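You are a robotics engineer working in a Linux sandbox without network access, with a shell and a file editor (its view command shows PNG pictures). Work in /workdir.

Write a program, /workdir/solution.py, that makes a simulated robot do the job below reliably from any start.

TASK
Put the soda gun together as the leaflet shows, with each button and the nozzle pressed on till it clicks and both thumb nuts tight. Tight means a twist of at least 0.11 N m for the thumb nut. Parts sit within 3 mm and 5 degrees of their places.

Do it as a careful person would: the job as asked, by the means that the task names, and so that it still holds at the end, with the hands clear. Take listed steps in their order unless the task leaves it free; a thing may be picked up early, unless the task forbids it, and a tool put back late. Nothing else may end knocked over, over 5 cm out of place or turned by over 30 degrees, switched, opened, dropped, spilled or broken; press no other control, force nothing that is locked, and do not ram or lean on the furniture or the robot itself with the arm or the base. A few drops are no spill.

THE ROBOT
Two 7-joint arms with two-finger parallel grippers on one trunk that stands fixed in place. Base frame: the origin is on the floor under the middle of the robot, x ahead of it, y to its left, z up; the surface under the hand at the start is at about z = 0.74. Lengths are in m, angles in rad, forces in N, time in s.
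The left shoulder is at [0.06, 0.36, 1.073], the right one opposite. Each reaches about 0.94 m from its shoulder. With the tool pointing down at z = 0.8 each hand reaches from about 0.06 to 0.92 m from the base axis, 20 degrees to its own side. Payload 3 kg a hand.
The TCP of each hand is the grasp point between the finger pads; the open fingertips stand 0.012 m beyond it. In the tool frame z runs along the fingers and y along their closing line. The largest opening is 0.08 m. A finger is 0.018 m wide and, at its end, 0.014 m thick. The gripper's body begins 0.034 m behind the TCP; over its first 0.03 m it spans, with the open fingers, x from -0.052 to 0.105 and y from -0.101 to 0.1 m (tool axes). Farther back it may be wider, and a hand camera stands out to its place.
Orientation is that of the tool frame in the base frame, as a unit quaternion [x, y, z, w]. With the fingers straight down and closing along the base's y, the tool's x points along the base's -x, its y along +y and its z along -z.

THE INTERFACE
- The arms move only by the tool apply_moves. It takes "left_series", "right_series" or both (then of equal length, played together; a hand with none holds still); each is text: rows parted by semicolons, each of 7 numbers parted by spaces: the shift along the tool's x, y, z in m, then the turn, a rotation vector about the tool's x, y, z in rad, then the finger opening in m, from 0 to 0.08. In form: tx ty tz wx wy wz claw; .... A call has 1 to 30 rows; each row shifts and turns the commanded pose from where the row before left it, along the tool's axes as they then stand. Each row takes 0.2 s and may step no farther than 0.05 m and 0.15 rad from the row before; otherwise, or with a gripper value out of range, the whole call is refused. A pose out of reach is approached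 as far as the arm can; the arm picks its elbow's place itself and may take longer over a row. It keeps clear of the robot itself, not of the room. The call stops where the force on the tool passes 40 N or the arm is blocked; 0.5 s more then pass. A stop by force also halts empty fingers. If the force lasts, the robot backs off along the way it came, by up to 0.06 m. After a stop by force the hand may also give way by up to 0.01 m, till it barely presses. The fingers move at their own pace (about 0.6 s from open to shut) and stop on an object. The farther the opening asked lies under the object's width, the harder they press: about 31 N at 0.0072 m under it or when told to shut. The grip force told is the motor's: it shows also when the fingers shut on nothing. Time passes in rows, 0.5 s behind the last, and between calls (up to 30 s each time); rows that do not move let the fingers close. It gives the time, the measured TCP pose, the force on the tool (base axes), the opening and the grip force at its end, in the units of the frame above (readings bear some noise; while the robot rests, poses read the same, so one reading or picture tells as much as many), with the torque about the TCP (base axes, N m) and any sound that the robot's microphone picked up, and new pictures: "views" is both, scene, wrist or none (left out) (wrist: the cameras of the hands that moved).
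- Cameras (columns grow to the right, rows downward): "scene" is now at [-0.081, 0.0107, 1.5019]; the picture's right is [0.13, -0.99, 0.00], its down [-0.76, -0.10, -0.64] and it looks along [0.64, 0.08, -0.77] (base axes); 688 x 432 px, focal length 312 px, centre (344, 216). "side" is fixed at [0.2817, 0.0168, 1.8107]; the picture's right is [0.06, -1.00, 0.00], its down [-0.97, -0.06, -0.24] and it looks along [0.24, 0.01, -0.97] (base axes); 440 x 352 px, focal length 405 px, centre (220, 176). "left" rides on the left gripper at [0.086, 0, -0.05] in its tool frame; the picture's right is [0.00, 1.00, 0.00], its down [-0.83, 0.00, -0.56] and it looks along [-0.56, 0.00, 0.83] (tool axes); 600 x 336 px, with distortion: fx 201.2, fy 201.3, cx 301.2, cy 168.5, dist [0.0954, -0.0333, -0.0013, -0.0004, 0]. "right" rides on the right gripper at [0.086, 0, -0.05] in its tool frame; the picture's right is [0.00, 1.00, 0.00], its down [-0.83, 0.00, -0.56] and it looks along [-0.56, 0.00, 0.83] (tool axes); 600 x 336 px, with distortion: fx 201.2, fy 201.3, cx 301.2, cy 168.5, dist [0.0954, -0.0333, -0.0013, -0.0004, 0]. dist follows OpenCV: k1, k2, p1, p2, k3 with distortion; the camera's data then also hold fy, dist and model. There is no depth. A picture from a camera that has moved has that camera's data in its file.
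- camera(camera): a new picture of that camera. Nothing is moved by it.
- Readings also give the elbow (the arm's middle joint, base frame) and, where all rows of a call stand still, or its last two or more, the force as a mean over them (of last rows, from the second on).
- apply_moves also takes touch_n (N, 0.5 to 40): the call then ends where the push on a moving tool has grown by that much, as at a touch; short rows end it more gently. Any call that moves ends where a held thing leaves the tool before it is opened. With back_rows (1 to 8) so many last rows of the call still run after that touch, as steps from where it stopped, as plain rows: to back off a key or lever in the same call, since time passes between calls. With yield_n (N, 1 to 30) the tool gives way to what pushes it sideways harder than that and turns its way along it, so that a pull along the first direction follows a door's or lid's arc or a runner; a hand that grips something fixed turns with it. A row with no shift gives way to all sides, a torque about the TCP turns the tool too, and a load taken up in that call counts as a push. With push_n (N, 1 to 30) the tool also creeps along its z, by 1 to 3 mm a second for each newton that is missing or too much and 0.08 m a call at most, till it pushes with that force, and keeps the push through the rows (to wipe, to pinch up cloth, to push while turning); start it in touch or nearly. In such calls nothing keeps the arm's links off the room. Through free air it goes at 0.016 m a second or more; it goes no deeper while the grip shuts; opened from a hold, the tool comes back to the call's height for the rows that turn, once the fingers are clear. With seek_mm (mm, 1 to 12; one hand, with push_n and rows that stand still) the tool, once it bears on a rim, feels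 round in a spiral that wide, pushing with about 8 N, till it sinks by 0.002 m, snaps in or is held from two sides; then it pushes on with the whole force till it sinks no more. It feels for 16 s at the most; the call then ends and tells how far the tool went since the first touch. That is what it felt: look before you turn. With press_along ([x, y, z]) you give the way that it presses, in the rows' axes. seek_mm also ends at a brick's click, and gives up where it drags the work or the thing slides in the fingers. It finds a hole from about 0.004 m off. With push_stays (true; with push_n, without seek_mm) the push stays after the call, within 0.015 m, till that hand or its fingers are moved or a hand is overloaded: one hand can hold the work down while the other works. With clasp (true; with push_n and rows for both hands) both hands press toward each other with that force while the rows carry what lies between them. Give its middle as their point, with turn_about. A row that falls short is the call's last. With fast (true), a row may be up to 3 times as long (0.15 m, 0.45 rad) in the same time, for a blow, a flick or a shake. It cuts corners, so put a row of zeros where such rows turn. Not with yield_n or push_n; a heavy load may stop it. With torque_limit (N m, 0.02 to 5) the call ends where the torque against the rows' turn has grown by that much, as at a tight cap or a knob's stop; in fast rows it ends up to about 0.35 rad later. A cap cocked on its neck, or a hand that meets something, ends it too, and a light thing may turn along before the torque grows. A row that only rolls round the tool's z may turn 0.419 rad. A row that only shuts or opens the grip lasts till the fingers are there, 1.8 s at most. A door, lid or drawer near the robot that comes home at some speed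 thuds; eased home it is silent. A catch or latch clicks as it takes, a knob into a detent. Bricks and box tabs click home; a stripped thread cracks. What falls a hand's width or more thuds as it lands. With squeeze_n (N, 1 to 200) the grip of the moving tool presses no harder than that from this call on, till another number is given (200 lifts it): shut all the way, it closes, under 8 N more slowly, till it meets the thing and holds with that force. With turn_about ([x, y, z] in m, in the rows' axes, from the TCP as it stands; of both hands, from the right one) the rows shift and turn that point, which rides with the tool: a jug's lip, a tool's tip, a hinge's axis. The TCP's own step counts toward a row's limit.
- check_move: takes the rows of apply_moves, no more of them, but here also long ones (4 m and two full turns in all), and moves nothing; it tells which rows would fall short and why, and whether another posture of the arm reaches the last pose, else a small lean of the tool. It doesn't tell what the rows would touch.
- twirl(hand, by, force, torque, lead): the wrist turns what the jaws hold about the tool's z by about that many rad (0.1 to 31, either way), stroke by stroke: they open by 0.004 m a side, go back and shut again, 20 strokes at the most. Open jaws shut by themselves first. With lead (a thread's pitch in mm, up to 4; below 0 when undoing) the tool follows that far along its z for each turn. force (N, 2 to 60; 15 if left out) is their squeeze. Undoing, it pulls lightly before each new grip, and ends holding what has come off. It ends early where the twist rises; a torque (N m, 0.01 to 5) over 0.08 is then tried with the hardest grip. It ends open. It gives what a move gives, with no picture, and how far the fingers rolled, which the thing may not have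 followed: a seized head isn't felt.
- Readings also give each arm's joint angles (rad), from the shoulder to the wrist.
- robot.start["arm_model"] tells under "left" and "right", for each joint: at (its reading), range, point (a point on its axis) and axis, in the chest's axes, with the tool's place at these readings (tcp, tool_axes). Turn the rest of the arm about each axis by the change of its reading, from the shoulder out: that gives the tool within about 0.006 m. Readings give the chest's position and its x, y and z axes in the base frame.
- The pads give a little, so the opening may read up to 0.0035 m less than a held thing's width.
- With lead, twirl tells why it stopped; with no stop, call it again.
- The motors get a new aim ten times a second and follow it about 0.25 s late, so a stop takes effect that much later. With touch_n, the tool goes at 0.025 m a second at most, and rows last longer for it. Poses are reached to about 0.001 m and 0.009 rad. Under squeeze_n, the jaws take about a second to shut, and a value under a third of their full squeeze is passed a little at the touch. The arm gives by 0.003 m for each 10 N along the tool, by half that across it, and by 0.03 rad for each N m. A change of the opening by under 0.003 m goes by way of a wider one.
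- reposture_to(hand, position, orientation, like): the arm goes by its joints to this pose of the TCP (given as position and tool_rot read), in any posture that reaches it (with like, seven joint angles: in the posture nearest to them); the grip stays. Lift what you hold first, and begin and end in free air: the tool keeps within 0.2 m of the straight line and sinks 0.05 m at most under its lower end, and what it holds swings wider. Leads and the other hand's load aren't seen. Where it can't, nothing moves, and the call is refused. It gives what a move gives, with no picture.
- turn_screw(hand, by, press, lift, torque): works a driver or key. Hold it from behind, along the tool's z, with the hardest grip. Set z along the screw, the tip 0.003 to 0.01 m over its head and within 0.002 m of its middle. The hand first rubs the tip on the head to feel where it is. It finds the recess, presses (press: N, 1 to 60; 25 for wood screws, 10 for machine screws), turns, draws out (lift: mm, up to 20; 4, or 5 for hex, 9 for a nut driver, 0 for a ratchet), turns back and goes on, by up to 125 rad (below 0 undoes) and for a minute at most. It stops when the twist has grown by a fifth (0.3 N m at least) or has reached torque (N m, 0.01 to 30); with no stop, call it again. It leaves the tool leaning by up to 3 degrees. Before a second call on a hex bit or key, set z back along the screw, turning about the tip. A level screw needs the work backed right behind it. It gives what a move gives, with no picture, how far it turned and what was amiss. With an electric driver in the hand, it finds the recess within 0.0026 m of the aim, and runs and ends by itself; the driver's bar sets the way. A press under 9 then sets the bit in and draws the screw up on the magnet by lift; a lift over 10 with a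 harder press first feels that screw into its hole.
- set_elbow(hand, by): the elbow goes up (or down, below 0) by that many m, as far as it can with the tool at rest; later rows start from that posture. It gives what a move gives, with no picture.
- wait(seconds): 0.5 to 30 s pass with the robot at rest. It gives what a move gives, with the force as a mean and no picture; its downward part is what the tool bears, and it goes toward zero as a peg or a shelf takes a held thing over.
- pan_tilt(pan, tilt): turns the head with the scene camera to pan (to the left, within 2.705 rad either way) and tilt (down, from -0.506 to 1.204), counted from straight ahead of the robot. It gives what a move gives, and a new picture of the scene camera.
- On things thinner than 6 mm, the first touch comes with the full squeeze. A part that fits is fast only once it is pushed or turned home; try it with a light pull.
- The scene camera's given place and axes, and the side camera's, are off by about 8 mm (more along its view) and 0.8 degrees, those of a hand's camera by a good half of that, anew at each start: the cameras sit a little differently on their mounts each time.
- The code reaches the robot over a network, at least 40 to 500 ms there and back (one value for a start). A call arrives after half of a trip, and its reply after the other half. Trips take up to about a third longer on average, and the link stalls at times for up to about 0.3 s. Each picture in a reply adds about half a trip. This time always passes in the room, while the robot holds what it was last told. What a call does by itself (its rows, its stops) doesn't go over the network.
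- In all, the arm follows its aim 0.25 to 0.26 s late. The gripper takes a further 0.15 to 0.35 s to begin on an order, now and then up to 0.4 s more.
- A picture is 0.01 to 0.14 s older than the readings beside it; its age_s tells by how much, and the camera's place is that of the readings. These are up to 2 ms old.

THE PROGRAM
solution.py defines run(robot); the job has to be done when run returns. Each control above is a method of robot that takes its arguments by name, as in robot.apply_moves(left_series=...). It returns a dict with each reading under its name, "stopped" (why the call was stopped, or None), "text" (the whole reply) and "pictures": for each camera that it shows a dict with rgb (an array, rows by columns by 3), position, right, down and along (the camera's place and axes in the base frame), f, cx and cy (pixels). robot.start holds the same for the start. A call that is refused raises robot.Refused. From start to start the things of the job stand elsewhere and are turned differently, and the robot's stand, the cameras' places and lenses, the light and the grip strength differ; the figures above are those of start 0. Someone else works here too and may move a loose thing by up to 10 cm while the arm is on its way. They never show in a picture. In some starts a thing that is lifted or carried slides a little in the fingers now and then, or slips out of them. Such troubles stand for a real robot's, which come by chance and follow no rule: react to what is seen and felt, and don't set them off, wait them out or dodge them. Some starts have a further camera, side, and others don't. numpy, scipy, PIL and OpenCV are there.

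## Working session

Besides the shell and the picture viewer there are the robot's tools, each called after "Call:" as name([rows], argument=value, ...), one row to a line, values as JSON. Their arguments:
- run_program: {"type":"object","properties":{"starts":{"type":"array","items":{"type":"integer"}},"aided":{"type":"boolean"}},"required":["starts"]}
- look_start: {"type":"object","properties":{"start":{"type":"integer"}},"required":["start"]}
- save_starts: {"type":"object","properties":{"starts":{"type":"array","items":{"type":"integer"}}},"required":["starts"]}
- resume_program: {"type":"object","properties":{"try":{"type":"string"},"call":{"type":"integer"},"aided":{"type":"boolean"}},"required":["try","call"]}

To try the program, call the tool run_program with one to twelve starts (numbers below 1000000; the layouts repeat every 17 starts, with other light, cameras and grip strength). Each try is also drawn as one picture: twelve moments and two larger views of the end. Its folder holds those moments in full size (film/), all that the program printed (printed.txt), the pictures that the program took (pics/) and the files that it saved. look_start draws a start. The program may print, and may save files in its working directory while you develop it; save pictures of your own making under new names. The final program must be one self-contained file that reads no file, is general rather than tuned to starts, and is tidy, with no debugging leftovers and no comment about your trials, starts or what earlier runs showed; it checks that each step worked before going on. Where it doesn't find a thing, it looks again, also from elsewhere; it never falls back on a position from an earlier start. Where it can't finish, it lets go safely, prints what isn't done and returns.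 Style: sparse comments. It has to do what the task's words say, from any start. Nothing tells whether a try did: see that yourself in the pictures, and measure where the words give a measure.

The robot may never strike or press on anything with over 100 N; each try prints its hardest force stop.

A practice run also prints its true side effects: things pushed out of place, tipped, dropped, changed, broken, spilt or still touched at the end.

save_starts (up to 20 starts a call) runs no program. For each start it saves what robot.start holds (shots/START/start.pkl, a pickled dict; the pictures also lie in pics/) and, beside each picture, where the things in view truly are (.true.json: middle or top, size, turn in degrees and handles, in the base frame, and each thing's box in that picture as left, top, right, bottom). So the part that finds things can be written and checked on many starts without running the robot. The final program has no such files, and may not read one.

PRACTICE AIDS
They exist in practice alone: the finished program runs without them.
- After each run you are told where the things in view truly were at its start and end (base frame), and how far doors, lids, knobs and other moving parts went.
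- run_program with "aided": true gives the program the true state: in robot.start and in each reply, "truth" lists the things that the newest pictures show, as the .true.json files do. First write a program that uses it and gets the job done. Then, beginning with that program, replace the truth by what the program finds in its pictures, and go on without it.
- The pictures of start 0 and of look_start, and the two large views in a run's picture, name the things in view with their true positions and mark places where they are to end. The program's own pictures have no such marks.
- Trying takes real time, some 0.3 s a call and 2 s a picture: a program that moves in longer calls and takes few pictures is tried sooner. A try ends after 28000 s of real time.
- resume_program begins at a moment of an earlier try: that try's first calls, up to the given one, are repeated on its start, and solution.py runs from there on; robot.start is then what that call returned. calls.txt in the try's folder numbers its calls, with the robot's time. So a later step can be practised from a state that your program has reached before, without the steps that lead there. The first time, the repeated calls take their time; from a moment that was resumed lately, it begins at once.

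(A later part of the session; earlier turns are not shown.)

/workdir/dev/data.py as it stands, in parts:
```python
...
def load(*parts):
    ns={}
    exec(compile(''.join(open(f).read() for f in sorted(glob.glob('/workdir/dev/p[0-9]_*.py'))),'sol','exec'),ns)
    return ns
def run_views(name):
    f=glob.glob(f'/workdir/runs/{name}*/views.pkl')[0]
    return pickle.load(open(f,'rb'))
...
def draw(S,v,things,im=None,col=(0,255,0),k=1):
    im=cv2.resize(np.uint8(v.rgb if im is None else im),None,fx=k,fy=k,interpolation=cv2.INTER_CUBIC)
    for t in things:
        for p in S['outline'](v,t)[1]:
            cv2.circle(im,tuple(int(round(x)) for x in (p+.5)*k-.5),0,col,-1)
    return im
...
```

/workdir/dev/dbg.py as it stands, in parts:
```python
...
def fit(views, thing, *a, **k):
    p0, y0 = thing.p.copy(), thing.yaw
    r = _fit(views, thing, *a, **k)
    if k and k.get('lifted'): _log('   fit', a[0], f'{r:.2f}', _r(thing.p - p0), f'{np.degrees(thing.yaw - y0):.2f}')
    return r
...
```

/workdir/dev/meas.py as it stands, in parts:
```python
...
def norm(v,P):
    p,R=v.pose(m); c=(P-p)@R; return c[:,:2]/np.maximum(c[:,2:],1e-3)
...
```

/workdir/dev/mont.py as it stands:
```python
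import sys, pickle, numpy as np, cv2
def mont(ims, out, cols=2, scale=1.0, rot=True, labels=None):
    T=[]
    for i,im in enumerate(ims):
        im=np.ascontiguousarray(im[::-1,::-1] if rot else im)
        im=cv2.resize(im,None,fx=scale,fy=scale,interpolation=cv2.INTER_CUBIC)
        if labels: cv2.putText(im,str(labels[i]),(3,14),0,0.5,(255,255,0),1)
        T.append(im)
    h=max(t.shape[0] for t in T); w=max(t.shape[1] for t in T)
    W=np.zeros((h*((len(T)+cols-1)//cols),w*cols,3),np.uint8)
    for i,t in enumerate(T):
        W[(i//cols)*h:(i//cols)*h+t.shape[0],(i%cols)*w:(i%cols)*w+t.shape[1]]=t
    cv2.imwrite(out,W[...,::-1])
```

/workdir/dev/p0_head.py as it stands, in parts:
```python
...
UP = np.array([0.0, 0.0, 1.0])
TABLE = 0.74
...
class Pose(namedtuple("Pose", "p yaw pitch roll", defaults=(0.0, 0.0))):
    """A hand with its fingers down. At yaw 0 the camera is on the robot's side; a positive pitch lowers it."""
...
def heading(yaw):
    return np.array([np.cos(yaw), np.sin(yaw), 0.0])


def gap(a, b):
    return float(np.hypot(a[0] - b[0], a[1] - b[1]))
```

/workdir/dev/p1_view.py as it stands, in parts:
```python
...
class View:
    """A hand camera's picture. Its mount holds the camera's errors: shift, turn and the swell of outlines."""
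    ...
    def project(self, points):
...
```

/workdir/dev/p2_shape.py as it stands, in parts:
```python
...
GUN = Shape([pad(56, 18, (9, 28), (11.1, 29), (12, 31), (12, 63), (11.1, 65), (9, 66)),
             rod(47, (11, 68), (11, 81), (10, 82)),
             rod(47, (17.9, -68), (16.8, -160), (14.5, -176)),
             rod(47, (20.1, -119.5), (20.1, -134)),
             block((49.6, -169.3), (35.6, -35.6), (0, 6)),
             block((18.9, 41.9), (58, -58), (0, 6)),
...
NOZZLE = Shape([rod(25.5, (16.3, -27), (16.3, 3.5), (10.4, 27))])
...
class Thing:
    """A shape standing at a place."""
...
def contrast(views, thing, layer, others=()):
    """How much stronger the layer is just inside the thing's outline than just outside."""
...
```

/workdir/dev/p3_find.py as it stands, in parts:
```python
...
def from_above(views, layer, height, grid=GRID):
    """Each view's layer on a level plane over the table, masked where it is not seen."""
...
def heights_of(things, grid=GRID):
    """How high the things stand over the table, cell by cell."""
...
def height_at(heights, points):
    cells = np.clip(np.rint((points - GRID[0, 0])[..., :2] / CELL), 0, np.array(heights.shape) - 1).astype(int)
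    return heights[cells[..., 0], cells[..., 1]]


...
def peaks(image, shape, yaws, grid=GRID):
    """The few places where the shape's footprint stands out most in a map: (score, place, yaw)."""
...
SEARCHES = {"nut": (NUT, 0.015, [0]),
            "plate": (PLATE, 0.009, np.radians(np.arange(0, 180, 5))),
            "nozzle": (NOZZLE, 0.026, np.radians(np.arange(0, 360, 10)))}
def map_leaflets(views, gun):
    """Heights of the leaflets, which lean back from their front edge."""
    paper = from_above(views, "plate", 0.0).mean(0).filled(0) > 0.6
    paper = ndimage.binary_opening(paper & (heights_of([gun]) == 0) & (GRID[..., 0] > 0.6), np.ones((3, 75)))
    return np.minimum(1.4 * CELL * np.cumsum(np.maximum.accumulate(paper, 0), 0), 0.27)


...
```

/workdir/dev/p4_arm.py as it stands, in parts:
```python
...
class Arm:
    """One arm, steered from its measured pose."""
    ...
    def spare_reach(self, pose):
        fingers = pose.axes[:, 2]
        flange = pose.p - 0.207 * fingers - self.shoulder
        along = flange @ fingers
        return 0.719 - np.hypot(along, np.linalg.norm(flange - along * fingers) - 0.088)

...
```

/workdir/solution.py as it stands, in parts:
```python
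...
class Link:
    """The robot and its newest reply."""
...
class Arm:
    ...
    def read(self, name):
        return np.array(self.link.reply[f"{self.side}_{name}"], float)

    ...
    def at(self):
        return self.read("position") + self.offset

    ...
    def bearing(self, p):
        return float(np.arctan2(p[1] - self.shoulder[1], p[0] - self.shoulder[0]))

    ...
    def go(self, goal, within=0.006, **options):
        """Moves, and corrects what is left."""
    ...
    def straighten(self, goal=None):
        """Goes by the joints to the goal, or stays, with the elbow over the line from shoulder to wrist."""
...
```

```bash
cd /workdir; for s in 17 20 22 27 29 31; do echo == $s; cat runs/016_start$s/printed.txt | cut -c1-600 | head -8; grep '<< take_stock' runs/016_start$s/log.txt | cut -c1-400; done
```

```text
== 17
red 97 0.175; red the right arm was stopped: stopped in row 21 (right hand): the arm was blocked (forearm on something outside); the commanded pose is now the measured one
green the right arm was stopped: stopped in row 2 (right hand): the arm was blocked (forearm on something outside); the commanded pose is now the measured one
blue the right arm was stopped: stopped in row 2 (right hand): the arm was blocked (forearm on something outside); the commanded pose is now the measured one
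yellow the right arm was stopped: stopped in row 2 (right hand): the arm was blocked (forearm on something outside); the commanded pose is now the measured one
white 95 0.07; orange 95 0.112; front nut 90 0.044; rear nut 90 0.007; gun [682.2, 20.0] 89.99 cpu 30
Traceback (most recent call last):
<< take_stock {'plate': [461.2, -128.5], 'red': [603.7, 222.5], 'green': [583.1, 318.1], 'blue': [398.0, 191.8], 'yellow': [609.1, 161.9], 'white': [566.7, -19.2], 'orange': [759.8, 128.3], 'front nut': [503.1, 138.9], 'rear nut': [597.3, -77.2]}
== 20
red 95 0.477; green the left arm was stopped: stopped in row 16 (left hand): the held thing left the tool; the commanded pose is now the measured one
blue the left arm was stopped: stopped in row 1 (left hand): the held thing left the tool; the commanded pose is now the measured one
yellow 180 0.072; white 180 0.202; orange 0 0.128; front nut 180 0.079; rear nut 64 0.011; gun [782.8, 20.6] 90.07 cpu 30
Traceback (most recent call last):
<< take_stock {'plate': [576.8, -20.7], 'red': [847.5, 220.4], 'green': [575.3, 141.0], 'blue': [691.7, 71.4], 'yellow': [668.6, 287.7], 'white': [852.8, 345.5], 'orange': [732.7, 154.1], 'front nut': [682.9, 155.2], 'rear nut': [614.5, -302.8]}
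== 22
red 95 0.106; green 180 0.11; blue 180 0.084; yellow 95 0.348; white 95 0.088; orange 95 0.256; front nut 180 0.022; rear nut 62 0.014; gun [682.8, 20.8] 89.93 cpu 31
Traceback (most recent call last):
  File "solution.py", line 1090, in run
    _run(robot)
<< take_stock {'plate': [439.4, -91.6], 'red': [566.1, 122.9], 'green': [508.6, 257.4], 'blue': [615.2, 168.1], 'yellow': [635.3, 274.3], 'white': [752.6, 138.1], 'orange': [597.9, -18.6], 'front nut': [815.0, 186.2], 'rear nut': [724.2, -209.2]}
== 27
red 95 0.154; green 95 0.087; blue 0 0.195; yellow 95 0.195; white 0 0.085; orange 95 0.088; front nut 62 0.009; rear nut 62 0.011; gun [632.3, -30.0] 89.98 cpu 30
Traceback (most recent call last):
  File "solution.py", line 1090, in run
    _run(robot)
<< take_stock {'plate': [397.4, -276.6], 'red': [547.8, 39.5], 'green': [455.7, 7.5], 'blue': [453.2, 99.5], 'yellow': [762.5, 126.3], 'white': [350.9, 210.2], 'orange': [591.9, 369.6], 'front nut': [562.6, 125.3], 'rear nut': [536.4, -150.9]}
== 29
red the right arm was stopped: stopped in row 24 (right hand): the held thing left the tool; the commanded pose is now the measured one
green the fingers are 0.1 mm apart
blue 0 0.067; yellow 95 0.103; white 95 0.052; orange 95 0.132; front nut 64 0.015; rear nut 180 0.019; nozzle 0 0.021; Not done: red, green, blue, yellow, white, orange, plate, front nut, rear nut, nozzle
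gun [683.3, -79.7] 89.96 cpu 31
<< take_stock {'nozzle': [583.3, 34.0], 'plate': [475.6, -257.3], 'red': [586.0, -114.4], 'green': [585.0, -267.4], 'blue': [597.3, -156.4], 'yellow': [526.3, 135.7], 'white': [791.2, 64.4], 'orange': [582.9, 143.9], 'front nut': [802.2, -107.3], 'rear nut': [670.9, -365.0]}
== 31
red 95 0.201; green 180 0.087; blue 95 0.096; yellow 95 0.149; white 180 0.134; orange 0 0.232; front nut 62 0.01; rear nut 62 0.008; Not done: red, green, blue, yellow, white, orange, plate, front nut, rear nut, nozzle
gun [683.5, 20.6] 89.96 cpu 34
<< take_stock {'nozzle': [692.8, 289.4], 'plate': [606.5, -288.2], 'red': [515.4, 113.0], 'green': [427.7, 372.0], 'blue': [545.9, -68.7], 'yellow': [598.3, 82.8], 'white': [581.7, -14.2], 'orange': [635.8, 186.9], 'front nut': [464.3, 68.8], 'rear nut': [607.5, -71.0]}
```

```bash
cd /workdir && grep -n -B12 -A6 -m1 'blocked\|force' runs/016_start17/log.txt | cut -c1-220
```

```text
75-#57 t133 l apply 3  p[500.5, -1.8, 76.2] F[0.0, -0.3, -0.5] w49.6 j-0.4 e0.09  
76-#58 t136 l apply 10  p[501.4, 1.7, 139.7] F[0.4, -0.6, -0.6] w49.6 j-0.1 e0.23  
77-#59 t136 l apply 1 {'views': 'wrist'} p[501.2, 1.7, 139.5] F[0.7, 0.1, -0.1] w49.6 j-0.1 e0.23  
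78-   truth red button [0.393, -0.139, 0.748] tilt 97 yaw 154.0
79->> sight red
80-#60 t138 l apply 2  p[499.7, 0.2, 169.3] F[-0.4, 0.7, -0.4] w31.6 j-0.1 e0.24  
81-#61 t140 l repos 1  p[400.0, 390.3, 409.8] F[0.2, -0.9, 0.5] w31.6 j0.0 e0.34  
82-#62 t145 r apply 20  p[371.2, -20.7, 138.2] F[-1.1, 0.0, -0.2] w80.1 j0.5 e-0.28  
83-#63 t146 r repos 1  p[370.9, -20.5, 137.9] F[0.4, -0.6, 0.9] w80.1 j0.0 e-0.26  
84-#64 t147 r apply 1 {'views': 'wrist'} p[371.0, -20.6, 137.8] F[-0.1, -0.2, 0.2] w80.1 j0.0 e-0.26  
85-#65 t150 r apply 10  p[489.7, -209.3, 138.5] F[-0.3, 0.5, 0.7] w80.1 j-0.2 e-0.31  
86-#66 t150 r apply 1 {'views': 'wrist'} p[489.6, -208.9, 138.5] F[0.3, 0.3, 0.0] w80.1 j-0.2 e-0.31  
87:#67 t155 r apply 21  p[285.0, -168.1, 138.9] F[0.4, 0.5, -0.6] w80.1 j-0.6 e-0.43  ow 21 (right hand): the arm was blocked (forearm on something outside)
88->> approach green
89-#68 t157 r apply 2  p[285.6, -156.9, 139.1] F[-0.1, -0.4, 0.7] w80.1 j-0.6 e-0.42  row 2 (right hand): the arm was blocked (forearm on something outside)
90-!! approach the right arm was stopped: stopped in row 2 (right hand): the arm was blocked (forearm on something outside); the commanded pose is now the measured one
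91->> approach blue
92-#69 t159 r apply 2  p[286.5, -145.7, 149.4] F[-0.4, -0.3, -0.2] w80.1 j-0.5 e-0.42  row 2 (right hand): the arm was blocked (forearm on something outside)
93-!! approach the right arm was stopped: stopped in row 2 (right hand): the arm was blocked (forearm on something outside); the commanded pose is now the measured one
```

```bash
cd /workdir && ls runs/016_start17 runs/016_start17/film; sed -n 60,72p runs/016_start17/calls.txt | cut -c1-200; grep -h -B3 'forearm' runs/01[345]*/log.txt | grep -v '^!!' | cut -c1-200 | head -30; grep -n 'wall\|"name"' shots/0/pics/000_scene.true.json | head -40
```

```text
runs/016_start17:
calls.txt
film
film.png
log.txt
pics
printed.txt
solution.py
views.pkl

runs/016_start17/film:
00_0s.png
01_18s.png
02_35s.png
03_63s.png
04_81s.png
05_127s.png
06_155s.png
07_188s.png
08_228s.png
09_289s.png
10_340s.png
11_393s.png
60 137.6 s apply_moves
61 140.1 s reposture_to
62 144.7 s apply_moves
63 146.2 s reposture_to
64 147.0 s apply_moves
65 149.6 s apply_moves
66 150.4 s apply_moves
67 155.3 s apply_moves
68 157.2 s apply_moves
69 159.1 s apply_moves
70 161.1 s apply_moves
71 167.9 s apply_moves
72 169.6 s reposture_to
#253 t612 r apply 4  p[480.4, 229.1, 139.0] F[0.3, -0.2, 0.1] w31.9  
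>> recover
#254 t618 r apply 30  p[378.9, -211.9, 269.3] F[-0.4, -0.1, -1.4] w31.9  arm was blocked (forearm on something outside); the commanded pose is now the measured one
--
#32 t62 r set_e 1 {'by': 0.3} p[683.0, 1.5, 149.9] F[0.2, 1.2, 0.5] w80.1 j0.1  
#33 t63 r apply 1 {'views': 'wrist'} p[683.1, 1.2, 149.7] F[-0.2, -0.4, 0.0] w80.1 j0.1  
#34 t68 r apply 19  p[682.4, 1.3, 150.3] F[-0.1, 0.4, 0.0] w80.1 j-0.3  
#35 t71 r apply 19  p[498.2, -272.5, 314.4] F[-0.6, 0.1, 0.6] w80.1 j-0.5  ow 14 (right hand): the arm was blocked (forearm on something outside)
#36 t72 r set_e 1 {'by': 0.3} p[498.3, -272.6, 314.7] F[0.0, 0.3, -0.8] w80.1 j-0.5  
#37 t73 r apply 8  p[495.2, -274.4, 314.8] F[-0.2, -0.7, 0.6] w80.1 j-0.4  row 2 (right hand): the arm was blocked (forearm on something outside)
--
>> sight nozzle
#308 t1092 r apply 12  p[724.9, -61.5, 139.9] F[0.3, 0.1, 0.6] w38.0 j-0.7  
#309 t1094 r set_e 1 {'by': 0.3} p[724.4, -60.8, 139.7] F[0.2, 0.6, 0.5] w38.0 j-0.4  
#310 t1098 r apply 18  p[511.9, -293.9, 307.6] F[0.2, -0.4, -0.2] w38.0 j-0.5  ow 13 (right hand): the arm was blocked (forearm on something outside)
1:{"time_s": 0.0, "things": [{"name": "button plate", "centre": [0.462, -0.129, 0.744], "size": [0.132, 0.058, 0.009], "yaw": 44.0, "tilt": 0, "foot_top_z": [0.74, 0.749], "box": [393, 228, 440, 268]}, {"name": "red button", "centre": [0.605, 0.223, 0.748], "size": [0.019, 0.019, 0.017], "yaw": -165.0, "tilt": 0, "foot_top_z": [0.74, 0.757], "box": [305, 197, 311, 205]}, {"name": "green button", "centre": [0.584, 0.318, 0.748], "size": [0.019, 0.019, 0.017], "yaw": -169.0, "tilt": 0, "foot_top_z": [0.74, 0.757], "box": [275, 199, 281, 206]}, {"name": "blue button", "centre": [0.399, 0.192, 0.748], "size": [0.019, 0.019, 0.017], "yaw": -44.0, "tilt": 0, "foot_top_z":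 [0.74, 0.757], "box": [301, 250, 308, 258]}, {"name": "yellow button", "centre": [0.61, 0.161, 0.748], "size": [0.019, 0.019, 0.017], "yaw": 143.0, "tilt": 0, "foot_top_z": [0.74, 0.757], "box": [324, 198, 329, 205]}, {"name": "white button", "centre": [0.568, -0.019, 0.748], "size": [0.019, 0.019, 0.017], "yaw": -17.0, "tilt": 0, "foot_top_z": [0.74, 0.757], "box": [377, 212, 383, 220]}, {"name": "orange button", "centre": [0.761, 0.128, 0.748], "size": [0.019, 0.019, 0.017], "yaw": 58.0, "tilt": 0, "foot_top_z": [0.74, 0.757]}, {"name": "thumb nut", "centre": [0.504, 0.139, 0.75], "size": [0.022, 0.022, 0.02], "yaw": 176.0, "tilt": 0, "foot_top_z": [0.74, 0.76], "box": [324, 222, 331, 230]}, {"name": "thumb nut", "centre": [0.598, -0.077, 0.75], "size": [0.022, 0.022, 0.02], "yaw": 75.0, "tilt": 0, "foot_top_z": [0.74, 0.76], "box": [395, 206, 403, 214]}, {"name": "nozzle", "centre": [0.682, 0.234, 0.765], "size": [0.031, 0.031, 0.054], "yaw": -167.0, "tilt": 90, "foot_top_z": [0.75, 0.781], "box": [300, 175, 317, 185]}, {"name": "nozzle rest", "centre": [0.686, 0.226, 0.747], "size": [0.05, 0.05, 0.014], "yaw": -69.0, "tilt": 0, "foot_top_z": [0.74, 0.754], "box": [305, 178, 320, 191]}, {"name": "yellow dasher", "centre": [0.573, 0.493, 0.776], "size": [0.027, 0.027, 0.059], "yaw": 90.0, "tilt": 0, "foot_top_z": [0.746, 0.805], "box": [220, 188, 229, 201]}, {"name": "dust cap", "centre": [0.658, 0.505, 0.75], "size": [0.013, 0.013, 0.021], "yaw": 90.0, "tilt": 0, "foot_top_z": [0.74, 0.761]}, {"name": "red dasher", "centre": [0.573, 0.551, 0.776], "size": [0.027, 0.027, 0.059], "yaw": 90.0, "tilt": 0, "foot_top_z": [0.746, 0.805], "box": [202, 186, 212, 199]}, {"name": "dust cap", "centre": [0.718, 0.505, 0.75], "size": [0.013, 0.013, 0.021], "yaw": 90.0, "tilt": 0,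 "foot_top_z": [0.74, 0.761]}, {"name": "dust cap", "centre": [0.658, 0.565, 0.75], "size": [0.013, 0.013, 0.021], "yaw": 90.0, "tilt": 0, "foot_top_z": [0.74, 0.761]}]}
```

View /workdir/runs/016_start17/film/06_155s.png

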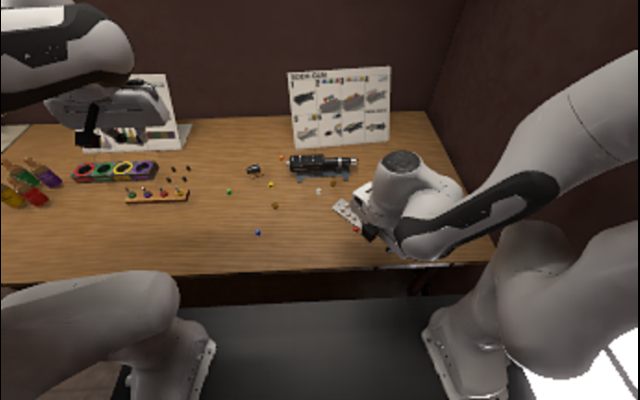

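```bash
cd /workdir && python3 - <<'E'
import pickle,json
d=pickle.load(open('shots/0/start.pkl','rb'))
print(json.dumps(d['arm_model'],default=lambda x:list(x))[:3000])
print([k for k in d])
E
```

```text
{"left": {"at": [0.048, -0.14242, 0.06004, 2.1848, 0.0096, 1.09868, 0.1035], "range": [[-2.86234, 2.86234], [-1.72788, 1.72788], [-2.86234, 2.86234], [0.10472, 3.03687], [-2.86234, 2.86234], [-0.57596, 3.12414], [-3.64774, 2.07694]], "point": [[0.06, 0.36, 0.0], [0.06, 0.36, 0.0], [0.0152, 0.3622, 0.3128], [0.0964, 0.3533, 0.3245], [0.4738, 0.3134, 0.2234], [0.4738, 0.3134, 0.2234], [0.5614, 0.3044, 0.1164]], "axis": [[0.0, 0.0, -1.0], [0.048, 0.9988, 0.0], [0.1417, -0.0068, -0.9899], [0.1073, 0.9942, 0.0085], [-0.8859, 0.0917, 0.4546], [0.103, 0.9947, 0.0], [-0.0001, 0.0, 1.0]], "slides": [false, false, false, false, false, false, false], "tcp": [0.5614, 0.3044, 0.0164], "tool_axes": [[-1.0, -0.0004, -0.0001], [-0.0004, 1.0, 0.0], [0.0001, 0.0, -1.0]]}, "right": {"at": [0.16022, -0.04433, 0.08203, 2.07031, 0.00401, 1.11544, 0.23998], "range": [[-2.86234, 2.86234], [-1.72788, 1.72788], [-2.86234, 2.86234], [0.10472, 3.03687], [-2.86234, 2.86234], [-0.57596, 3.12414], [-3.64774, 2.07694]], "point": [[0.06, -0.36, 0.0], [0.06, -0.36, 0.0], [0.0462, -0.3622, 0.3157], [0.1262, -0.3425, 0.3193], [0.4963, -0.2514, 0.2245], [0.4963, -0.2514, 0.2245], [0.5818, -0.2304, 0.1175]], "axis": [[0.0, 0.0, 1.0], [-0.1596, 0.9872, 0.0], [-0.0437, -0.0071, 0.999], [-0.2398, 0.9708, -0.0036], [0.8723, 0.2138, -0.4398], [-0.2381, 0.9712, 0.0], [0.0001, 0.0, -1.0]], "slides": [false, false, false, false, false, false, false], "tcp": [0.5818, -0.2304, 0.0175], "tool_axes": [[-1.0, -0.0005, -0.0001], [-0.0005, 1.0, 0.0], [0.0001, 0.0, -1.0]]}}
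['stopped', 'text', 'time', 'left_position', 'left_tool_rot', 'left_force', 'left_moment', 'left_gripper_width', 'left_gripper_force', 'left_joint angles', 'left_elbow', 'right_position', 'right_tool_rot', 'right_force', 'right_moment', 'right_gripper_width', 'right_gripper_force', 'right_joint angles', 'right_elbow', 'chest position', 'chest axes', 'head pan, tilt', 'pictures', 'arm_model']
```

```bash
cd /workdir && for r in 013_start20 013_start25 014_start25 015_start20 015_start25 016_start20 016_start29; do echo "=== $r"; grep -n -B3 -A0 'left the tool\|fingers are' runs/$r/log.txt | grep -v '^[0-9]*-!!\|^[0-9]*:!!\|>>' | cut -c1-150 | head -24; done
```

```text
=== 013_start20
265-#193 t453 l apply 2 {'touch_n': 8} p[540.1, -6.4, 15.4] F[-0.4, -0.1, -0.9] w79.6  
266-#194 t454 l apply 3  p[540.1, -6.3, 15.4] F[0.3, 0.5, 1.4] w57.5  
268:#195 t457 l apply 5  p[541.2, -5.5, 139.1] F[-0.3, 0.4, 0.6] w0.0  ow 5 (left hand): the held thing left the tool; the commanded pose is now the m
=== 013_start25
=== 014_start25
=== 015_start20
209-#151 t334 l apply 3  p[853.7, 344.1, 17.1] F[1.1, -0.4, 0.8] w14.4 j-0.1  
211-#152 t336 l apply 5  p[853.5, 343.4, 139.1] F[0.9, 0.2, -0.1] w0.2 j-0.1 {'heard': 'thud'} 
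212:#153 t337 l apply 15  p[853.3, 342.1, 138.6] F[-0.5, -0.6, 0.2] w0.2 j-0.1  stopped in row 1 (left hand): the held thing left the tool
=== 015_start25
289-#213 t459 r apply 2 {'touch_n': 8} p[560.6, -221.7, 13.9] F[-0.2, 0.4, -0.3] w80.1 j0.0  
290-#214 t461 r apply 3  p[560.7, -220.9, 13.9] F[0.6, 0.6, 0.3] w58.0 j0.0  
292:#215 t463 r apply 5  p[560.2, -220.2, 139.8] F[-0.1, -0.3, 0.4] w0.0 j0.1  stopped in row 5 (right hand): the held thing left the tool
--
401-#291 t632 l apply 2 {'touch_n': 8} p[579.0, 0.3, 19.3] F[0.3, 0.4, 0.3] w37.5 j0.2  
402-#292 t634 l apply 3  p[579.0, 0.4, 19.2] F[-0.6, 0.4, 0.3] w21.3 j0.2  
404:#293 t636 l apply 5  p[579.2, -1.5, 139.8] F[-0.5, 0.1, -0.5] w0.0 j0.2  stopped in row 5 (left hand): the held thing left the tool
--
452-#328 t714 r apply 3  p[541.6, -23.8, 17.9] F[0.9, 0.3, -0.4] w20.1 j0.1  
454-#329 t716 r apply 5  p[543.8, -23.7, 139.0] F[0.2, 0.5, 0.1] w0.0 j0.2 {'heard': 'thud'} 
455:#330 t717 r apply 6  p[544.9, -23.6, 138.6] F[1.0, 0.2, -0.1] w0.0 j0.2  stopped in row 1 (right hand): the held thing left the tool
--
557-#393 t843 r apply 3  p[559.9, -44.7, 18.5] F[0.5, 0.2, 0.1] w20.6 j0.2  
559-#394 t845 r apply 5  p[562.0, -44.6, 138.7] F[0.4, 1.1, -0.2] w20.6 j0.3 {'heard': 'thud'} 
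560:#395 t846 r apply 7  p[566.4, -43.1, 138.3] F[1.0, 0.8, 0.4] w0.0 j0.3  stopped in row 2 (right hand): the held thing left the tool
=== 016_start20
87-#65 t170 l apply 2 {'touch_n': 8} p[575.7, 141.1, 16.7] F[0.4, 0.0, -1.1] w31.2 j0.0 e0.27  
88-#66 t172 l apply 3  p[575.8, 140.1, 16.7] F[0.7, 0.2, 0.2] w14.6 j0.0 e0.27  
89-#67 t174 l apply 5  p[575.3, 139.6, 138.8] F[-0.4, 0.3, -0.3] w14.6 j0.1 e0.29  
90:#68 t178 l apply 16  p[450.3, -0.9, 139.9] F[1.1, -0.7, -0.1] w0.0 j0.4 e0.27 {'heard': 'thud'} stopped in row 16 (left hand): the held thing left 
--
104-#78 t197 l apply 2 {'touch_n': 8} p[692.9, 70.4, 16.0] F[-0.2, 0.2, -0.6] w32.1 j0.1 e0.24  
105-#79 t199 l apply 3  p[692.9, 70.4, 16.1] F[-0.9, 1.1, -0.2] w14.5 j0.1 e0.24  
106-#80 t200 l apply 5  p[691.5, 68.0, 140.2] F[-0.2, 0.3, -0.2] w0.2 j0.1 e0.26 {'heard': 'thud'} 
107:#81 t202 l apply 16  p[691.3, 68.1, 140.4] F[-0.1, -0.4, 0.4] w0.2 j0.1 e0.26  stopped in row 1 (left hand): the held thing left the tool
=== 016_start29
70-#52 t131 r apply 2 {'touch_n': 8} p[585.2, -115.6, 15.6] F[0.6, 0.9, -0.1] w31.8 j0.2 e-0.30  
71-#53 t133 r apply 3  p[585.1, -115.6, 15.6] F[-0.3, 0.2, -1.0] w14.3 j0.2 e-0.30  
72-#54 t135 r apply 5  p[585.5, -115.2, 139.8] F[1.5, 0.3, -0.2] w14.3 j0.3 e-0.31  
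73:#55 t141 r apply 24  p[505.9, -0.6, 137.2] F[0.1, -0.1, -0.4] w0.1 j0.8 e-0.33 {'heard': 'thud'} stopped in row 24 (right hand): the held thing lef
--
84-#61 t156 r apply 2 {'touch_n': 8} p[584.5, -268.0, 14.7] F[-0.2, -0.1, -0.1] w32.1 j-0.0 e-0.32  
85-#62 t157 r apply 3  p[584.4, -268.0, 14.7] F[-0.1, 0.1, -0.1] w0.1 j-0.0 e-0.32  grep: runs/014_start25/log.txt: No such file or directory
```

```bash
cd /workdir && cat > dev/t18.py <<'E'
from data import *
S=load(); globals().update(S)
for s in (17,20,22,27,29,31):
    D=run_views(f'016_start{s}')
    views=[View(e['pic'],e['width'],D['mounts'][e['side']]) for e in D['views'][:16]]
    gun=Thing(GUN,*D['gun'])
    t=[t for e in D['views'][:16] for t in e['truth'] if t['name']=='nozzle'][0]
    clutter=map_leaflets(views,gun)
    maps=from_above(views,'nozzle',0.026)
    image = maps.sum(0).filled(0) / np.maximum(maps.count(0), 3)
    image[heights_of([gun])>0]=0
    print(s,t['centre'],t['yaw'])
    for score,place,yaw in peaks(image,NOZZLE,SEARCHES['nozzle'][2]):
        for st in (yaw,yaw+np.pi):
            th=Thing(NOZZLE,place,st)
            sh=fit(views,th,'nozzle',(6,4,3,2,1.5),[gun])
            if gap(place,t['centre'])<.03 or score*sh*contrast(views,th,'nozzle',[gun])>.03: print('  ',round(score,2),place[:2],th.p[:2],round(np.degrees(th.yaw)),'share',round(sh,2),'con',round(contrast(views,th,'nozzle',[gun]),2),height_at(clutter,place))
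E
cd dev && python3 t18.py
```

```text
17 [0.682, 0.234, 0.765] -167.0
   0.56 [0.684 0.236] [0.6838 0.2299] 282 share 0.54 con 0.38 0.0
   0.56 [0.684 0.236] [0.6813 0.2339] 467 share 0.57 con 0.35 0.0
20 [0.761, 0.242, 0.765] -164.0
   0.57 [0.764 0.244] [0.7638 0.2412] 284 share 0.46 con 0.42 0.0
   0.57 [0.764 0.244] [0.7603 0.2438] 468 share 0.46 con 0.33 0.0
   0.42 [ 0.356 -0.424] [ 0.3555 -0.4282] 85 share 0.33 con 0.33 0.0
   0.42 [ 0.356 -0.424] [ 0.3554 -0.4297] 277 share 0.31 con 0.24 0.0
22 [0.768, 0.3, 0.765] 168.0
   0.58 [0.77  0.302] [0.7678 0.2962] 256 share 0.51 con 0.4 0.0
   0.58 [0.77  0.302] [0.7676 0.301 ] 445 share 0.62 con 0.34 0.0
   0.35 [0.718 0.692] [0.7171 0.6916] 18 share 0.45 con 0.19 0.0
   0.31 [0.868 0.56 ] [0.8799 0.5681] 211 share 0.47 con 0.36 0.0
   0.31 [0.868 0.56 ] [0.8761 0.5646] 407 share 0.46 con 0.27 0.0
27 [0.667, 0.228, 0.765] 147.0
   0.53 [0.666 0.23 ] [0.6644 0.2237] 256 share 0.43 con 0.39 0.0
   0.53 [0.666 0.23 ] [0.6672 0.2281] 429 share 0.49 con 0.33 0.0
   0.32 [0.814 0.504] [0.817  0.5056] 50 share 0.45 con 0.21 0.0
   0.32 [0.814 0.504] [0.813  0.5024] 225 share 0.36 con 0.27 0.0
29 [0.583, 0.034, 0.765] -162.0
   0.61 [0.584 0.034] [0.5841 0.034 ] 118 share 0.57 con 0.38 0.0
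   0.61 [0.584 0.034] [0.5855 0.0311] 285 share 0.45 con 0.36 0.0
31 [0.692, 0.289, 0.765] -161.0
   0.58 [0.696 0.29 ] [0.6958 0.2871] 290 share 0.51 con 0.35 0.0
   0.58 [0.696 0.29 ] [0.6928 0.2894] 477 share 0.66 con 0.36 0.0
   0.34 [0.718 0.69 ] [0.7161 0.6889] 228 share 0.42 con 0.21 0.0
```

```bash
cd /workdir && cat dev/mont.py && cat > dev/t19.py <<'E'
from data import *
S=load(); globals().update(S)
ims=[]
for s in (17,20,27):
    D=run_views(f'016_start{s}')
    views=[View(e['pic'],e['width'],D['mounts'][e['side']]) for e in D['views'][:16]]
    t=[t for e in D['views'][:16] for t in e['truth'] if t['name']=='nozzle'][0]
    r=[t for e in D['views'][:16] for t in e['truth'] if t['name']=='nozzle rest'][0]
    d=np.subtract(t['centre'],r['centre']); yaw=np.radians(r['yaw']); 
    if d[:2]@heading(yaw)[:2]<0: yaw+=np.pi
    th=Thing(NOZZLE,[*t['centre'][:2],TABLE],yaw); print(np.degrees(yaw))
    k=0
    for v in views:
        c=v.project(np.array(t['centre']))
        if 30<c[0]<570 and 30<c[1]<306 and k<6:
            x,y=c.astype(int); k+=1
            im=draw(S,v,[th],k=4)
            ims.append(im[(y-28)*4:(y+28)*4,(x-28)*4:(x+28)*4])
    ims+= [np.zeros_like(ims[0])]*(6-k)
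a=np.vstack([np.hstack(ims[i:i+6]) for i in range(0,len(ims),6)])
cv2.imwrite('/workdir/v/a.png',a[...,::-1])
E
cd dev && python3 t19.py
```

```text
import sys, pickle, numpy as np, cv2
def mont(ims, out, cols=2, scale=1.0, rot=True, labels=None):
    T=[]
    for i,im in enumerate(ims):
        im=np.ascontiguousarray(im[::-1,::-1] if rot else im)
        im=cv2.resize(im,None,fx=scale,fy=scale,interpolation=cv2.INTER_CUBIC)
        if labels: cv2.putText(im,str(labels[i]),(3,14),0,0.5,(255,255,0),1)
        T.append(im)
    h=max(t.shape[0] for t in T); w=max(t.shape[1] for t in T)
    W=np.zeros((h*((len(T)+cols-1)//cols),w*cols,3),np.uint8)
    for i,t in enumerate(T):
        W[(i//cols)*h:(i//cols)*h+t.shape[0],(i%cols)*w:(i%cols)*w+t.shape[1]]=t
    cv2.imwrite(out,W[...,::-1])
111.0
113.0
65.0
```

View /workdir/v/a.png

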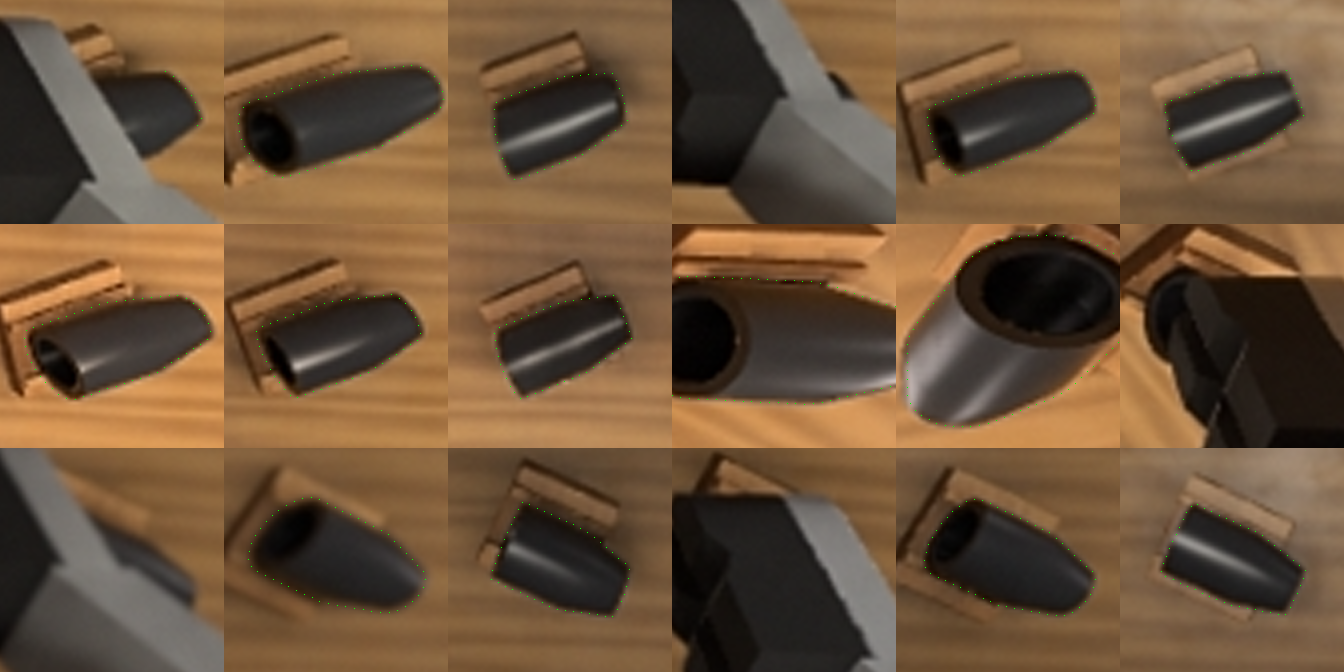

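```bash
cd /workdir && for r in 015_start20 015_start25 016_start20 016_start29; do echo "=== $r"; awk '/left the tool/ && /^#/{f=1; print substr($0,1,60)} f && /truth/{print}' runs/$r/log.txt | head -24; done; tail -5 runs/015_start20/printed.txt runs/015_start25/printed.txt | cut -c1-200
```

```text
=== 015_start20
#153 t337 l apply 15  p[853.3, 342.1, 138.6] F[-0.5, -0.6, 0
   truth white button [0.851, 0.343, 0.748] tilt 0 yaw -142.0
   truth white button [0.77, 0.02, 0.816] tilt 0 yaw -173.0
   truth orange button [0.77, -0.006, 0.816] tilt 0 yaw -115.0
   truth button plate [0.782, 0.02, 0.861] tilt 0 yaw -91.0
   truth button plate [0.783, 0.021, 0.81] tilt 0 yaw -90.0
   truth thumb nut [0.783, 0.075, 0.825] tilt 0 yaw 145.0
   truth thumb nut [0.783, -0.035, 0.825] tilt 0 yaw 64.0
   truth nozzle [0.599, 0.0, 0.755] tilt 90 yaw -180.0
=== 015_start25
#215 t463 r apply 5  p[560.2, -220.2, 139.8] F[-0.1, -0.3, 0
   truth button plate [0.537, -0.233, 0.744] tilt 0 yaw 127.0
   truth button plate [0.683, -0.079, 0.861] tilt 1 yaw -90.0
   truth button plate [0.683, -0.08, 0.81] tilt 0 yaw -90.0
   truth thumb nut [0.578, 0.0, 0.75] tilt 0 yaw 75.0
#293 t636 l apply 5  p[579.2, -1.5, 139.8] F[-0.5, 0.1, -0.5
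   truth thumb nut [0.543, -0.023, 0.75] tilt 180 yaw 150.0
#330 t717 r apply 6  p[544.9, -23.6, 138.6] F[1.0, 0.2, -0.1
   truth thumb nut [0.559, -0.039, 0.75] tilt 180 yaw 132.0
#395 t846 r apply 7  p[566.4, -43.1, 138.3] F[1.0, 0.8, 0.4]
   truth thumb nut [0.575, -0.06, 0.75] tilt 180 yaw 110.0
=== 016_start20
#68 t178 l apply 16  p[450.3, -0.9, 139.9] F[1.1, -0.7, -0.1
   truth green button [0.468, 0.02, 0.748] tilt 0 yaw -171.0
#81 t202 l apply 16  p[691.3, 68.1, 140.4] F[-0.1, -0.4, 0.4
   truth blue button [0.725, 0.005, 0.748] tilt 95 yaw 7.0
   truth yellow button [0.389, -0.039, 0.748] tilt 180 yaw 22.0
   truth white button [0.508, -0.194, 0.748] tilt 180 yaw 39.0
   truth orange button [0.424, -0.125, 0.748] tilt 0 yaw -89.0
   truth green button [0.522, 0.076, 0.748] tilt 0 yaw -166.0
   truth thumb nut [0.505, 0.057, 0.75] tilt 180 yaw -150.0
   truth thumb nut [0.454, -0.01, 0.75] tilt 64 yaw 178.0
=== 016_start29
#55 t141 r apply 24  p[505.9, -0.6, 137.2] F[0.1, -0.1, -0.4
   truth red button [0.516, -0.006, 0.748] tilt 95 yaw 28.0
   truth green button [0.573, -0.352, 0.748] tilt 0 yaw 25.0
   truth red button [0.528, 0.0, 0.748] tilt 95 yaw 30.0
   truth blue button [0.439, -0.007, 0.748] tilt 0 yaw 10.0
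   truth red button [0.542, 0.005, 0.748] tilt 95 yaw -173.0
   truth yellow button [0.415, -0.047, 0.748] tilt 95 yaw 130.0
   truth white button [0.533, -0.06, 0.748] tilt 95 yaw 107.0
   truth orange button [0.532, -0.119, 0.748] tilt 95 yaw -160.0
   truth thumb nut [0.519, 0.012, 0.75] tilt 64 yaw 15.0
   truth thumb nut [0.454, 0.075, 0.75] tilt 180 yaw 162.0
   truth nozzle [0.522, 0.111, 0.767] tilt 0 yaw -103.0tail: option used in invalid context -- 5
```

```bash
cd /workdir && grep -h ' r [a-z]' runs/016_*/log.txt | grep -E 'e-0\.(39|4|5)' | cut -c1-130 | head -50; echo; grep -h 'repos' runs/016_*/log.txt | wc -l
```

```text
#67 t155 r apply 21  p[285.0, -168.1, 138.9] F[0.4, 0.5, -0.6] w80.1 j-0.6 e-0.43  ow 21 (right hand): the arm was blocked (forear
#68 t157 r apply 2  p[285.6, -156.9, 139.1] F[-0.1, -0.4, 0.7] w80.1 j-0.6 e-0.42  row 2 (right hand): the arm was blocked (forear
#69 t159 r apply 2  p[286.5, -145.7, 149.4] F[-0.4, -0.3, -0.2] w80.1 j-0.5 e-0.42  row 2 (right hand): the arm was blocked (forea
#70 t161 r apply 2  p[287.1, -134.3, 160.0] F[0.3, -0.2, 0.1] w80.1 j-0.5 e-0.42  row 2 (right hand): the arm was blocked (forearm
#156 t318 r apply 7  p[646.9, -425.3, 139.5] F[0.2, 0.2, -0.2] w80.0 j0.0 e-0.39  
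#157 t319 r apply 1 {'views': 'wrist'} p[647.0, -424.9, 140.0] F[0.7, 0.0, 0.4] w80.0 j0.0 e-0.39  
#69 t159 r apply 2  p[287.5, -157.2, 138.6] F[-0.1, 0.2, 0.1] w80.0 j-0.2 e-0.39  

165
```

```bash
cd /workdir && cat > dev/ik.py <<'E'
from data import *
from scipy.spatial.transform import Rotation as Ro
from scipy.optimize import least_squares
M=pickle.load(open('/workdir/shots/0/start.pkl','rb'))['arm_model']
def fk(side,q):
    m=M[side]; R=np.eye(3); t=np.zeros(3); pts=[]
    for p,a,q0,qi in zip(m['point'],m['axis'],m['at'],q):
        p=np.array(p); a=np.array(a)/np.linalg.norm(a)
        pts.append(R@p+t+[0,0,1.073])
        Ri=Ro.from_rotvec(a*(qi-q0)).as_matrix()
        t=R@(p-Ri@p)+t; R=R@Ri
    return R@m['tcp']+t+[0,0,1.073], R@np.array(m['tool_axes']).T, pts
def ik(side,pose,q0,j3=0):
    lo,hi=np.array(M[side]['range']).T
    def f(q):
        p,R,_=fk(side,q)
        return np.r_[(p-pose.p)*10,Ro.from_matrix(R.T@pose.axes).as_rotvec(),0.01*(q[2]-j3)]
    r=least_squares(f,np.clip(q0,lo+.01,hi-.01),bounds=(lo,hi))
    return r.x,np.abs(r.fun[:6]).max()
if __name__=='__main__':
    S=load(); globals().update(S)
    arm=Arm(None,'left')
    for pitch in (-0.92,0.52):
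      for r in (0.35,0.55,0.72):
        print('pitch',pitch,'r',r)
        for tw in np.arange(-3.1,1.9,0.6):
            p=arm.shoulder*[1,1,0]+heading(-0.5)*r+UP*0.756
            pose=Pose(p,-0.5+tw,pitch)
            q,e=ik('left',pose,[0.5,0.3,0,2,0,1,tw])
            print('  tw %.1f'%tw,q.round(2),'err %.3f'%e,'spare %.3f'%arm.spare_reach(pose))
E
cd dev && python3 ik.py
```

```text
pitch -0.92 r 0.35
  tw -3.1 [ 2.63  1.73 -0.65  2.92  0.15 -0.58 -1.1 ] err 0.371 spare 0.452
  tw -2.5 [ 0.75  0.38 -0.    2.78 -2.26  0.93  0.01] err 0.000 spare 0.470
  tw -1.9 [ 0.82  0.43 -0.    2.63 -1.51  0.92 -0.11] err 0.000 spare 0.419
  tw -1.3 [ 0.8   0.5  -0.    2.44 -0.89  1.04 -0.19] err 0.000 spare 0.339
  tw -0.7 [ 0.69  0.58 -0.    2.26 -0.43  1.19 -0.16] err 0.000 spare 0.273
  tw -0.1 [ 0.53  0.62  0.    2.17 -0.06  1.27 -0.03] err 0.000 spare 0.243
  tw 0.5 [0.36 0.6  0.   2.22 0.3  1.23 0.12] err 0.000 spare 0.258
  tw 1.1 [0.23 0.53 0.   2.38 0.72 1.09 0.2 ] err 0.000 spare 0.314
  tw 1.7 [0.17 0.45 0.   2.57 1.28 0.95 0.15] err 0.000 spare 0.393
pitch -0.92 r 0.55
  tw -3.1 [ 0.87  0.75 -0.32  2.4   0.   -0.58 -2.87] err 0.294 spare 0.297
  tw -2.5 [ 1.38  1.04 -0.52  2.27  0.87 -0.58 -2.68] err 0.000 spare 0.306
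  tw -1.9 [ 0.7   0.68 -0.    2.08 -1.4   0.93 -0.49] err 0.000 spare 0.249
  tw -1.3 [ 0.73  0.82 -0.    1.78 -0.83  1.24 -0.5 ] err 0.000 spare 0.161
  tw -0.7 [ 0.66  0.98 -0.    1.43 -0.42  1.57 -0.35] err 0.000 spare 0.084
  tw -0.1 [ 0.52  1.09 -0.    1.2  -0.06  1.76 -0.06] err 0.000 spare 0.047
  tw 0.5 [0.38 1.03 0.   1.33 0.3  1.66 0.27] err 0.000 spare 0.066
  tw 1.1 [0.29 0.87 0.   1.67 0.68 1.36 0.47] err 0.000 spare 0.132
  tw 1.7 [0.28 0.72 0.   1.99 1.19 1.02 0.51] err 0.000 spare 0.221
pitch -0.92 r 0.72
  tw -3.1 [ 0.63  1.04 -0.15  1.81  0.   -0.58 -2.98] err 0.042 spare 0.153
  tw -2.5 [ 0.55  0.91 -0.    1.64 -1.89  0.56 -0.74] err 0.000 spare 0.151
  tw -1.9 [ 0.66  1.02 -0.    1.42 -1.22  0.99 -0.86] err 0.000 spare 0.093
  tw -1.3 [ 0.71  1.48 -0.    0.54 -0.79  1.64 -0.92] err 0.000 spare 0.001
  tw -0.7 [ 0.78  1.52 -0.51  0.47 -0.01  1.67 -0.67] err 0.235 spare -0.081
  tw -0.1 [ 0.55  1.44 -0.08  0.47 -0.    1.7  -0.1 ] err 0.450 spare -0.120
  tw 0.5 [0.28 1.48 0.38 0.47 0.01 1.68 0.5 ] err 0.328 spare -0.100
  tw 1.1 [0.13 1.58 0.67 0.47 0.04 1.63 0.95] err 0.087 spare -0.029
  tw 1.7 [0.31 1.1  0.   1.26 1.05 1.16 0.87] err 0.000 spare 0.064
pitch 0.52 r 0.35
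  tw -3.1 [ 0.49  0.41  0.    2.48  0.03  0.77 -3.13] err 0.000 spare 0.331
  tw -2.5 [ 0.42  0.39  0.    2.52  0.41  0.72 -2.96] err 0.000 spare 0.348
  tw -1.9 [ 0.39  0.36  0.    2.6   0.89  0.62 -2.85] err 0.000 spare 0.388
  tw -1.3 [ 0.43  0.33  0.    2.67  1.51  0.51 -2.84] err 0.000 spare 0.437
  tw -0.7 [ 0.49  0.32  0.    2.67  2.23  0.42 -2.91] err 0.000 spare 0.468
  tw -0.1 [ 0.17  0.48  0.25  2.92 -0.   -0.58 -0.24] err 0.178 spare 0.470
  tw 0.5 [ 1.51  0.69 -0.71  2.92  0.   -0.58  0.99] err 0.060 spare 0.471
  tw 1.1 [ 1.04  0.62 -0.    2.62  1.47 -0.52  0.19] err 0.000 spare 0.451
  tw 1.7 [ 1.73  0.6  -0.87  2.72  0.01  0.28  2.08] err 0.000 spare 0.405
pitch 0.52 r 0.55
  tw -3.1 [ 0.49  0.78  0.    1.72  0.02  1.16 -3.12] err 0.000 spare 0.135
  tw -2.5 [ 0.42  0.75  0.    1.8   0.31  1.07 -2.79] err 0.000 spare 0.154
  tw -1.9 [ 0.39  0.67  0.    1.97  0.64  0.85 -2.52] err 0.000 spare 0.200
  tw -1.3 [ 0.44  0.61  0.    2.12  1.09  0.58 -2.35] err 0.000 spare 0.254
  tw -0.7 [ 0.54  0.59  0.    2.16  1.68  0.31 -2.28] err 0.000 spare 0.294
  tw -0.1 [ 0.45  0.67  0.    2.39 -0.18 -0.45  0.03] err 0.000 spare 0.306
  tw 0.5 [ 0.76  0.72 -0.    2.23  1.07 -0.4  -0.35] err 0.000 spare 0.301
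  tw 1.1 [ 1.05  0.67 -0.51  2.21 -0.85  0.25  2.08] err 0.000 spare 0.270
  tw 1.7 [ 1.19  0.76 -0.58  2.07 -0.18  0.59  2.08] err 0.000 spare 0.218
pitch 0.52 r 0.72
  tw -3.1 [ 0.49  1.44  0.02  0.47  0.    1.63 -3.1 ] err 0.122 spare -0.033
  tw -2.5 [ 0.35  1.46  0.24  0.47  0.03  1.61 -2.57] err 0.039 spare -0.013
  tw -1.9 [ 0.39  1.14  0.    1.08  0.5   1.21 -2.26] err 0.000 spare 0.035
  tw -1.3 [ 0.42  0.97  0.    1.45  0.77  0.78 -1.95] err 0.000 spare 0.091
  tw -0.7 [ 0.51  0.9   0.    1.62  1.03  0.38 -1.63] err 0.000 spare 0.133
  tw -0.1 [ 0.59  0.92  0.    1.7   0.87  0.   -0.87] err 0.000 spare 0.148
  tw 0.5 [ 0.46  0.9  -0.    1.65 -1.09  0.25  1.48] err 0.000 spare 0.141
  tw 1.1 [ 0.56  0.93 -0.    1.53 -0.86  0.64  1.85] err 0.000 spare 0.108
  tw 1.7 [ 0.73  1.08 -0.19  1.24 -0.4   1.01  2.08] err 0.000 spare 0.054
```

```bash
cd /workdir && cat > dev/e11.py <<'E'

def run(robot):
    link = Link(robot); arm = Arm(link, 'right')
    def show(t): print(t, round(link.reply['time'],1), arm.at.round(3), arm.read('joint angles').round(2), arm.read('elbow').round(3), link.reply['stopped'])
    show('start')
    arm.straighten(); show('straight')
    arm.go(Pose(np.array([0.5, -0.1, 0.88]), arm.pose.yaw)); show('moved')
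    for tw in (1.5, -3.0, 0):
        arm.straighten(Pose(arm.at, arm.bearing(arm.at) + arm.sign * tw)); show('turn')
        print(link.reply['text'][:300] if tw == 0 else '')
E
cat dev/p[0-9]_*.py dev/e11.py > solution.py
```

```text
(no output)
```

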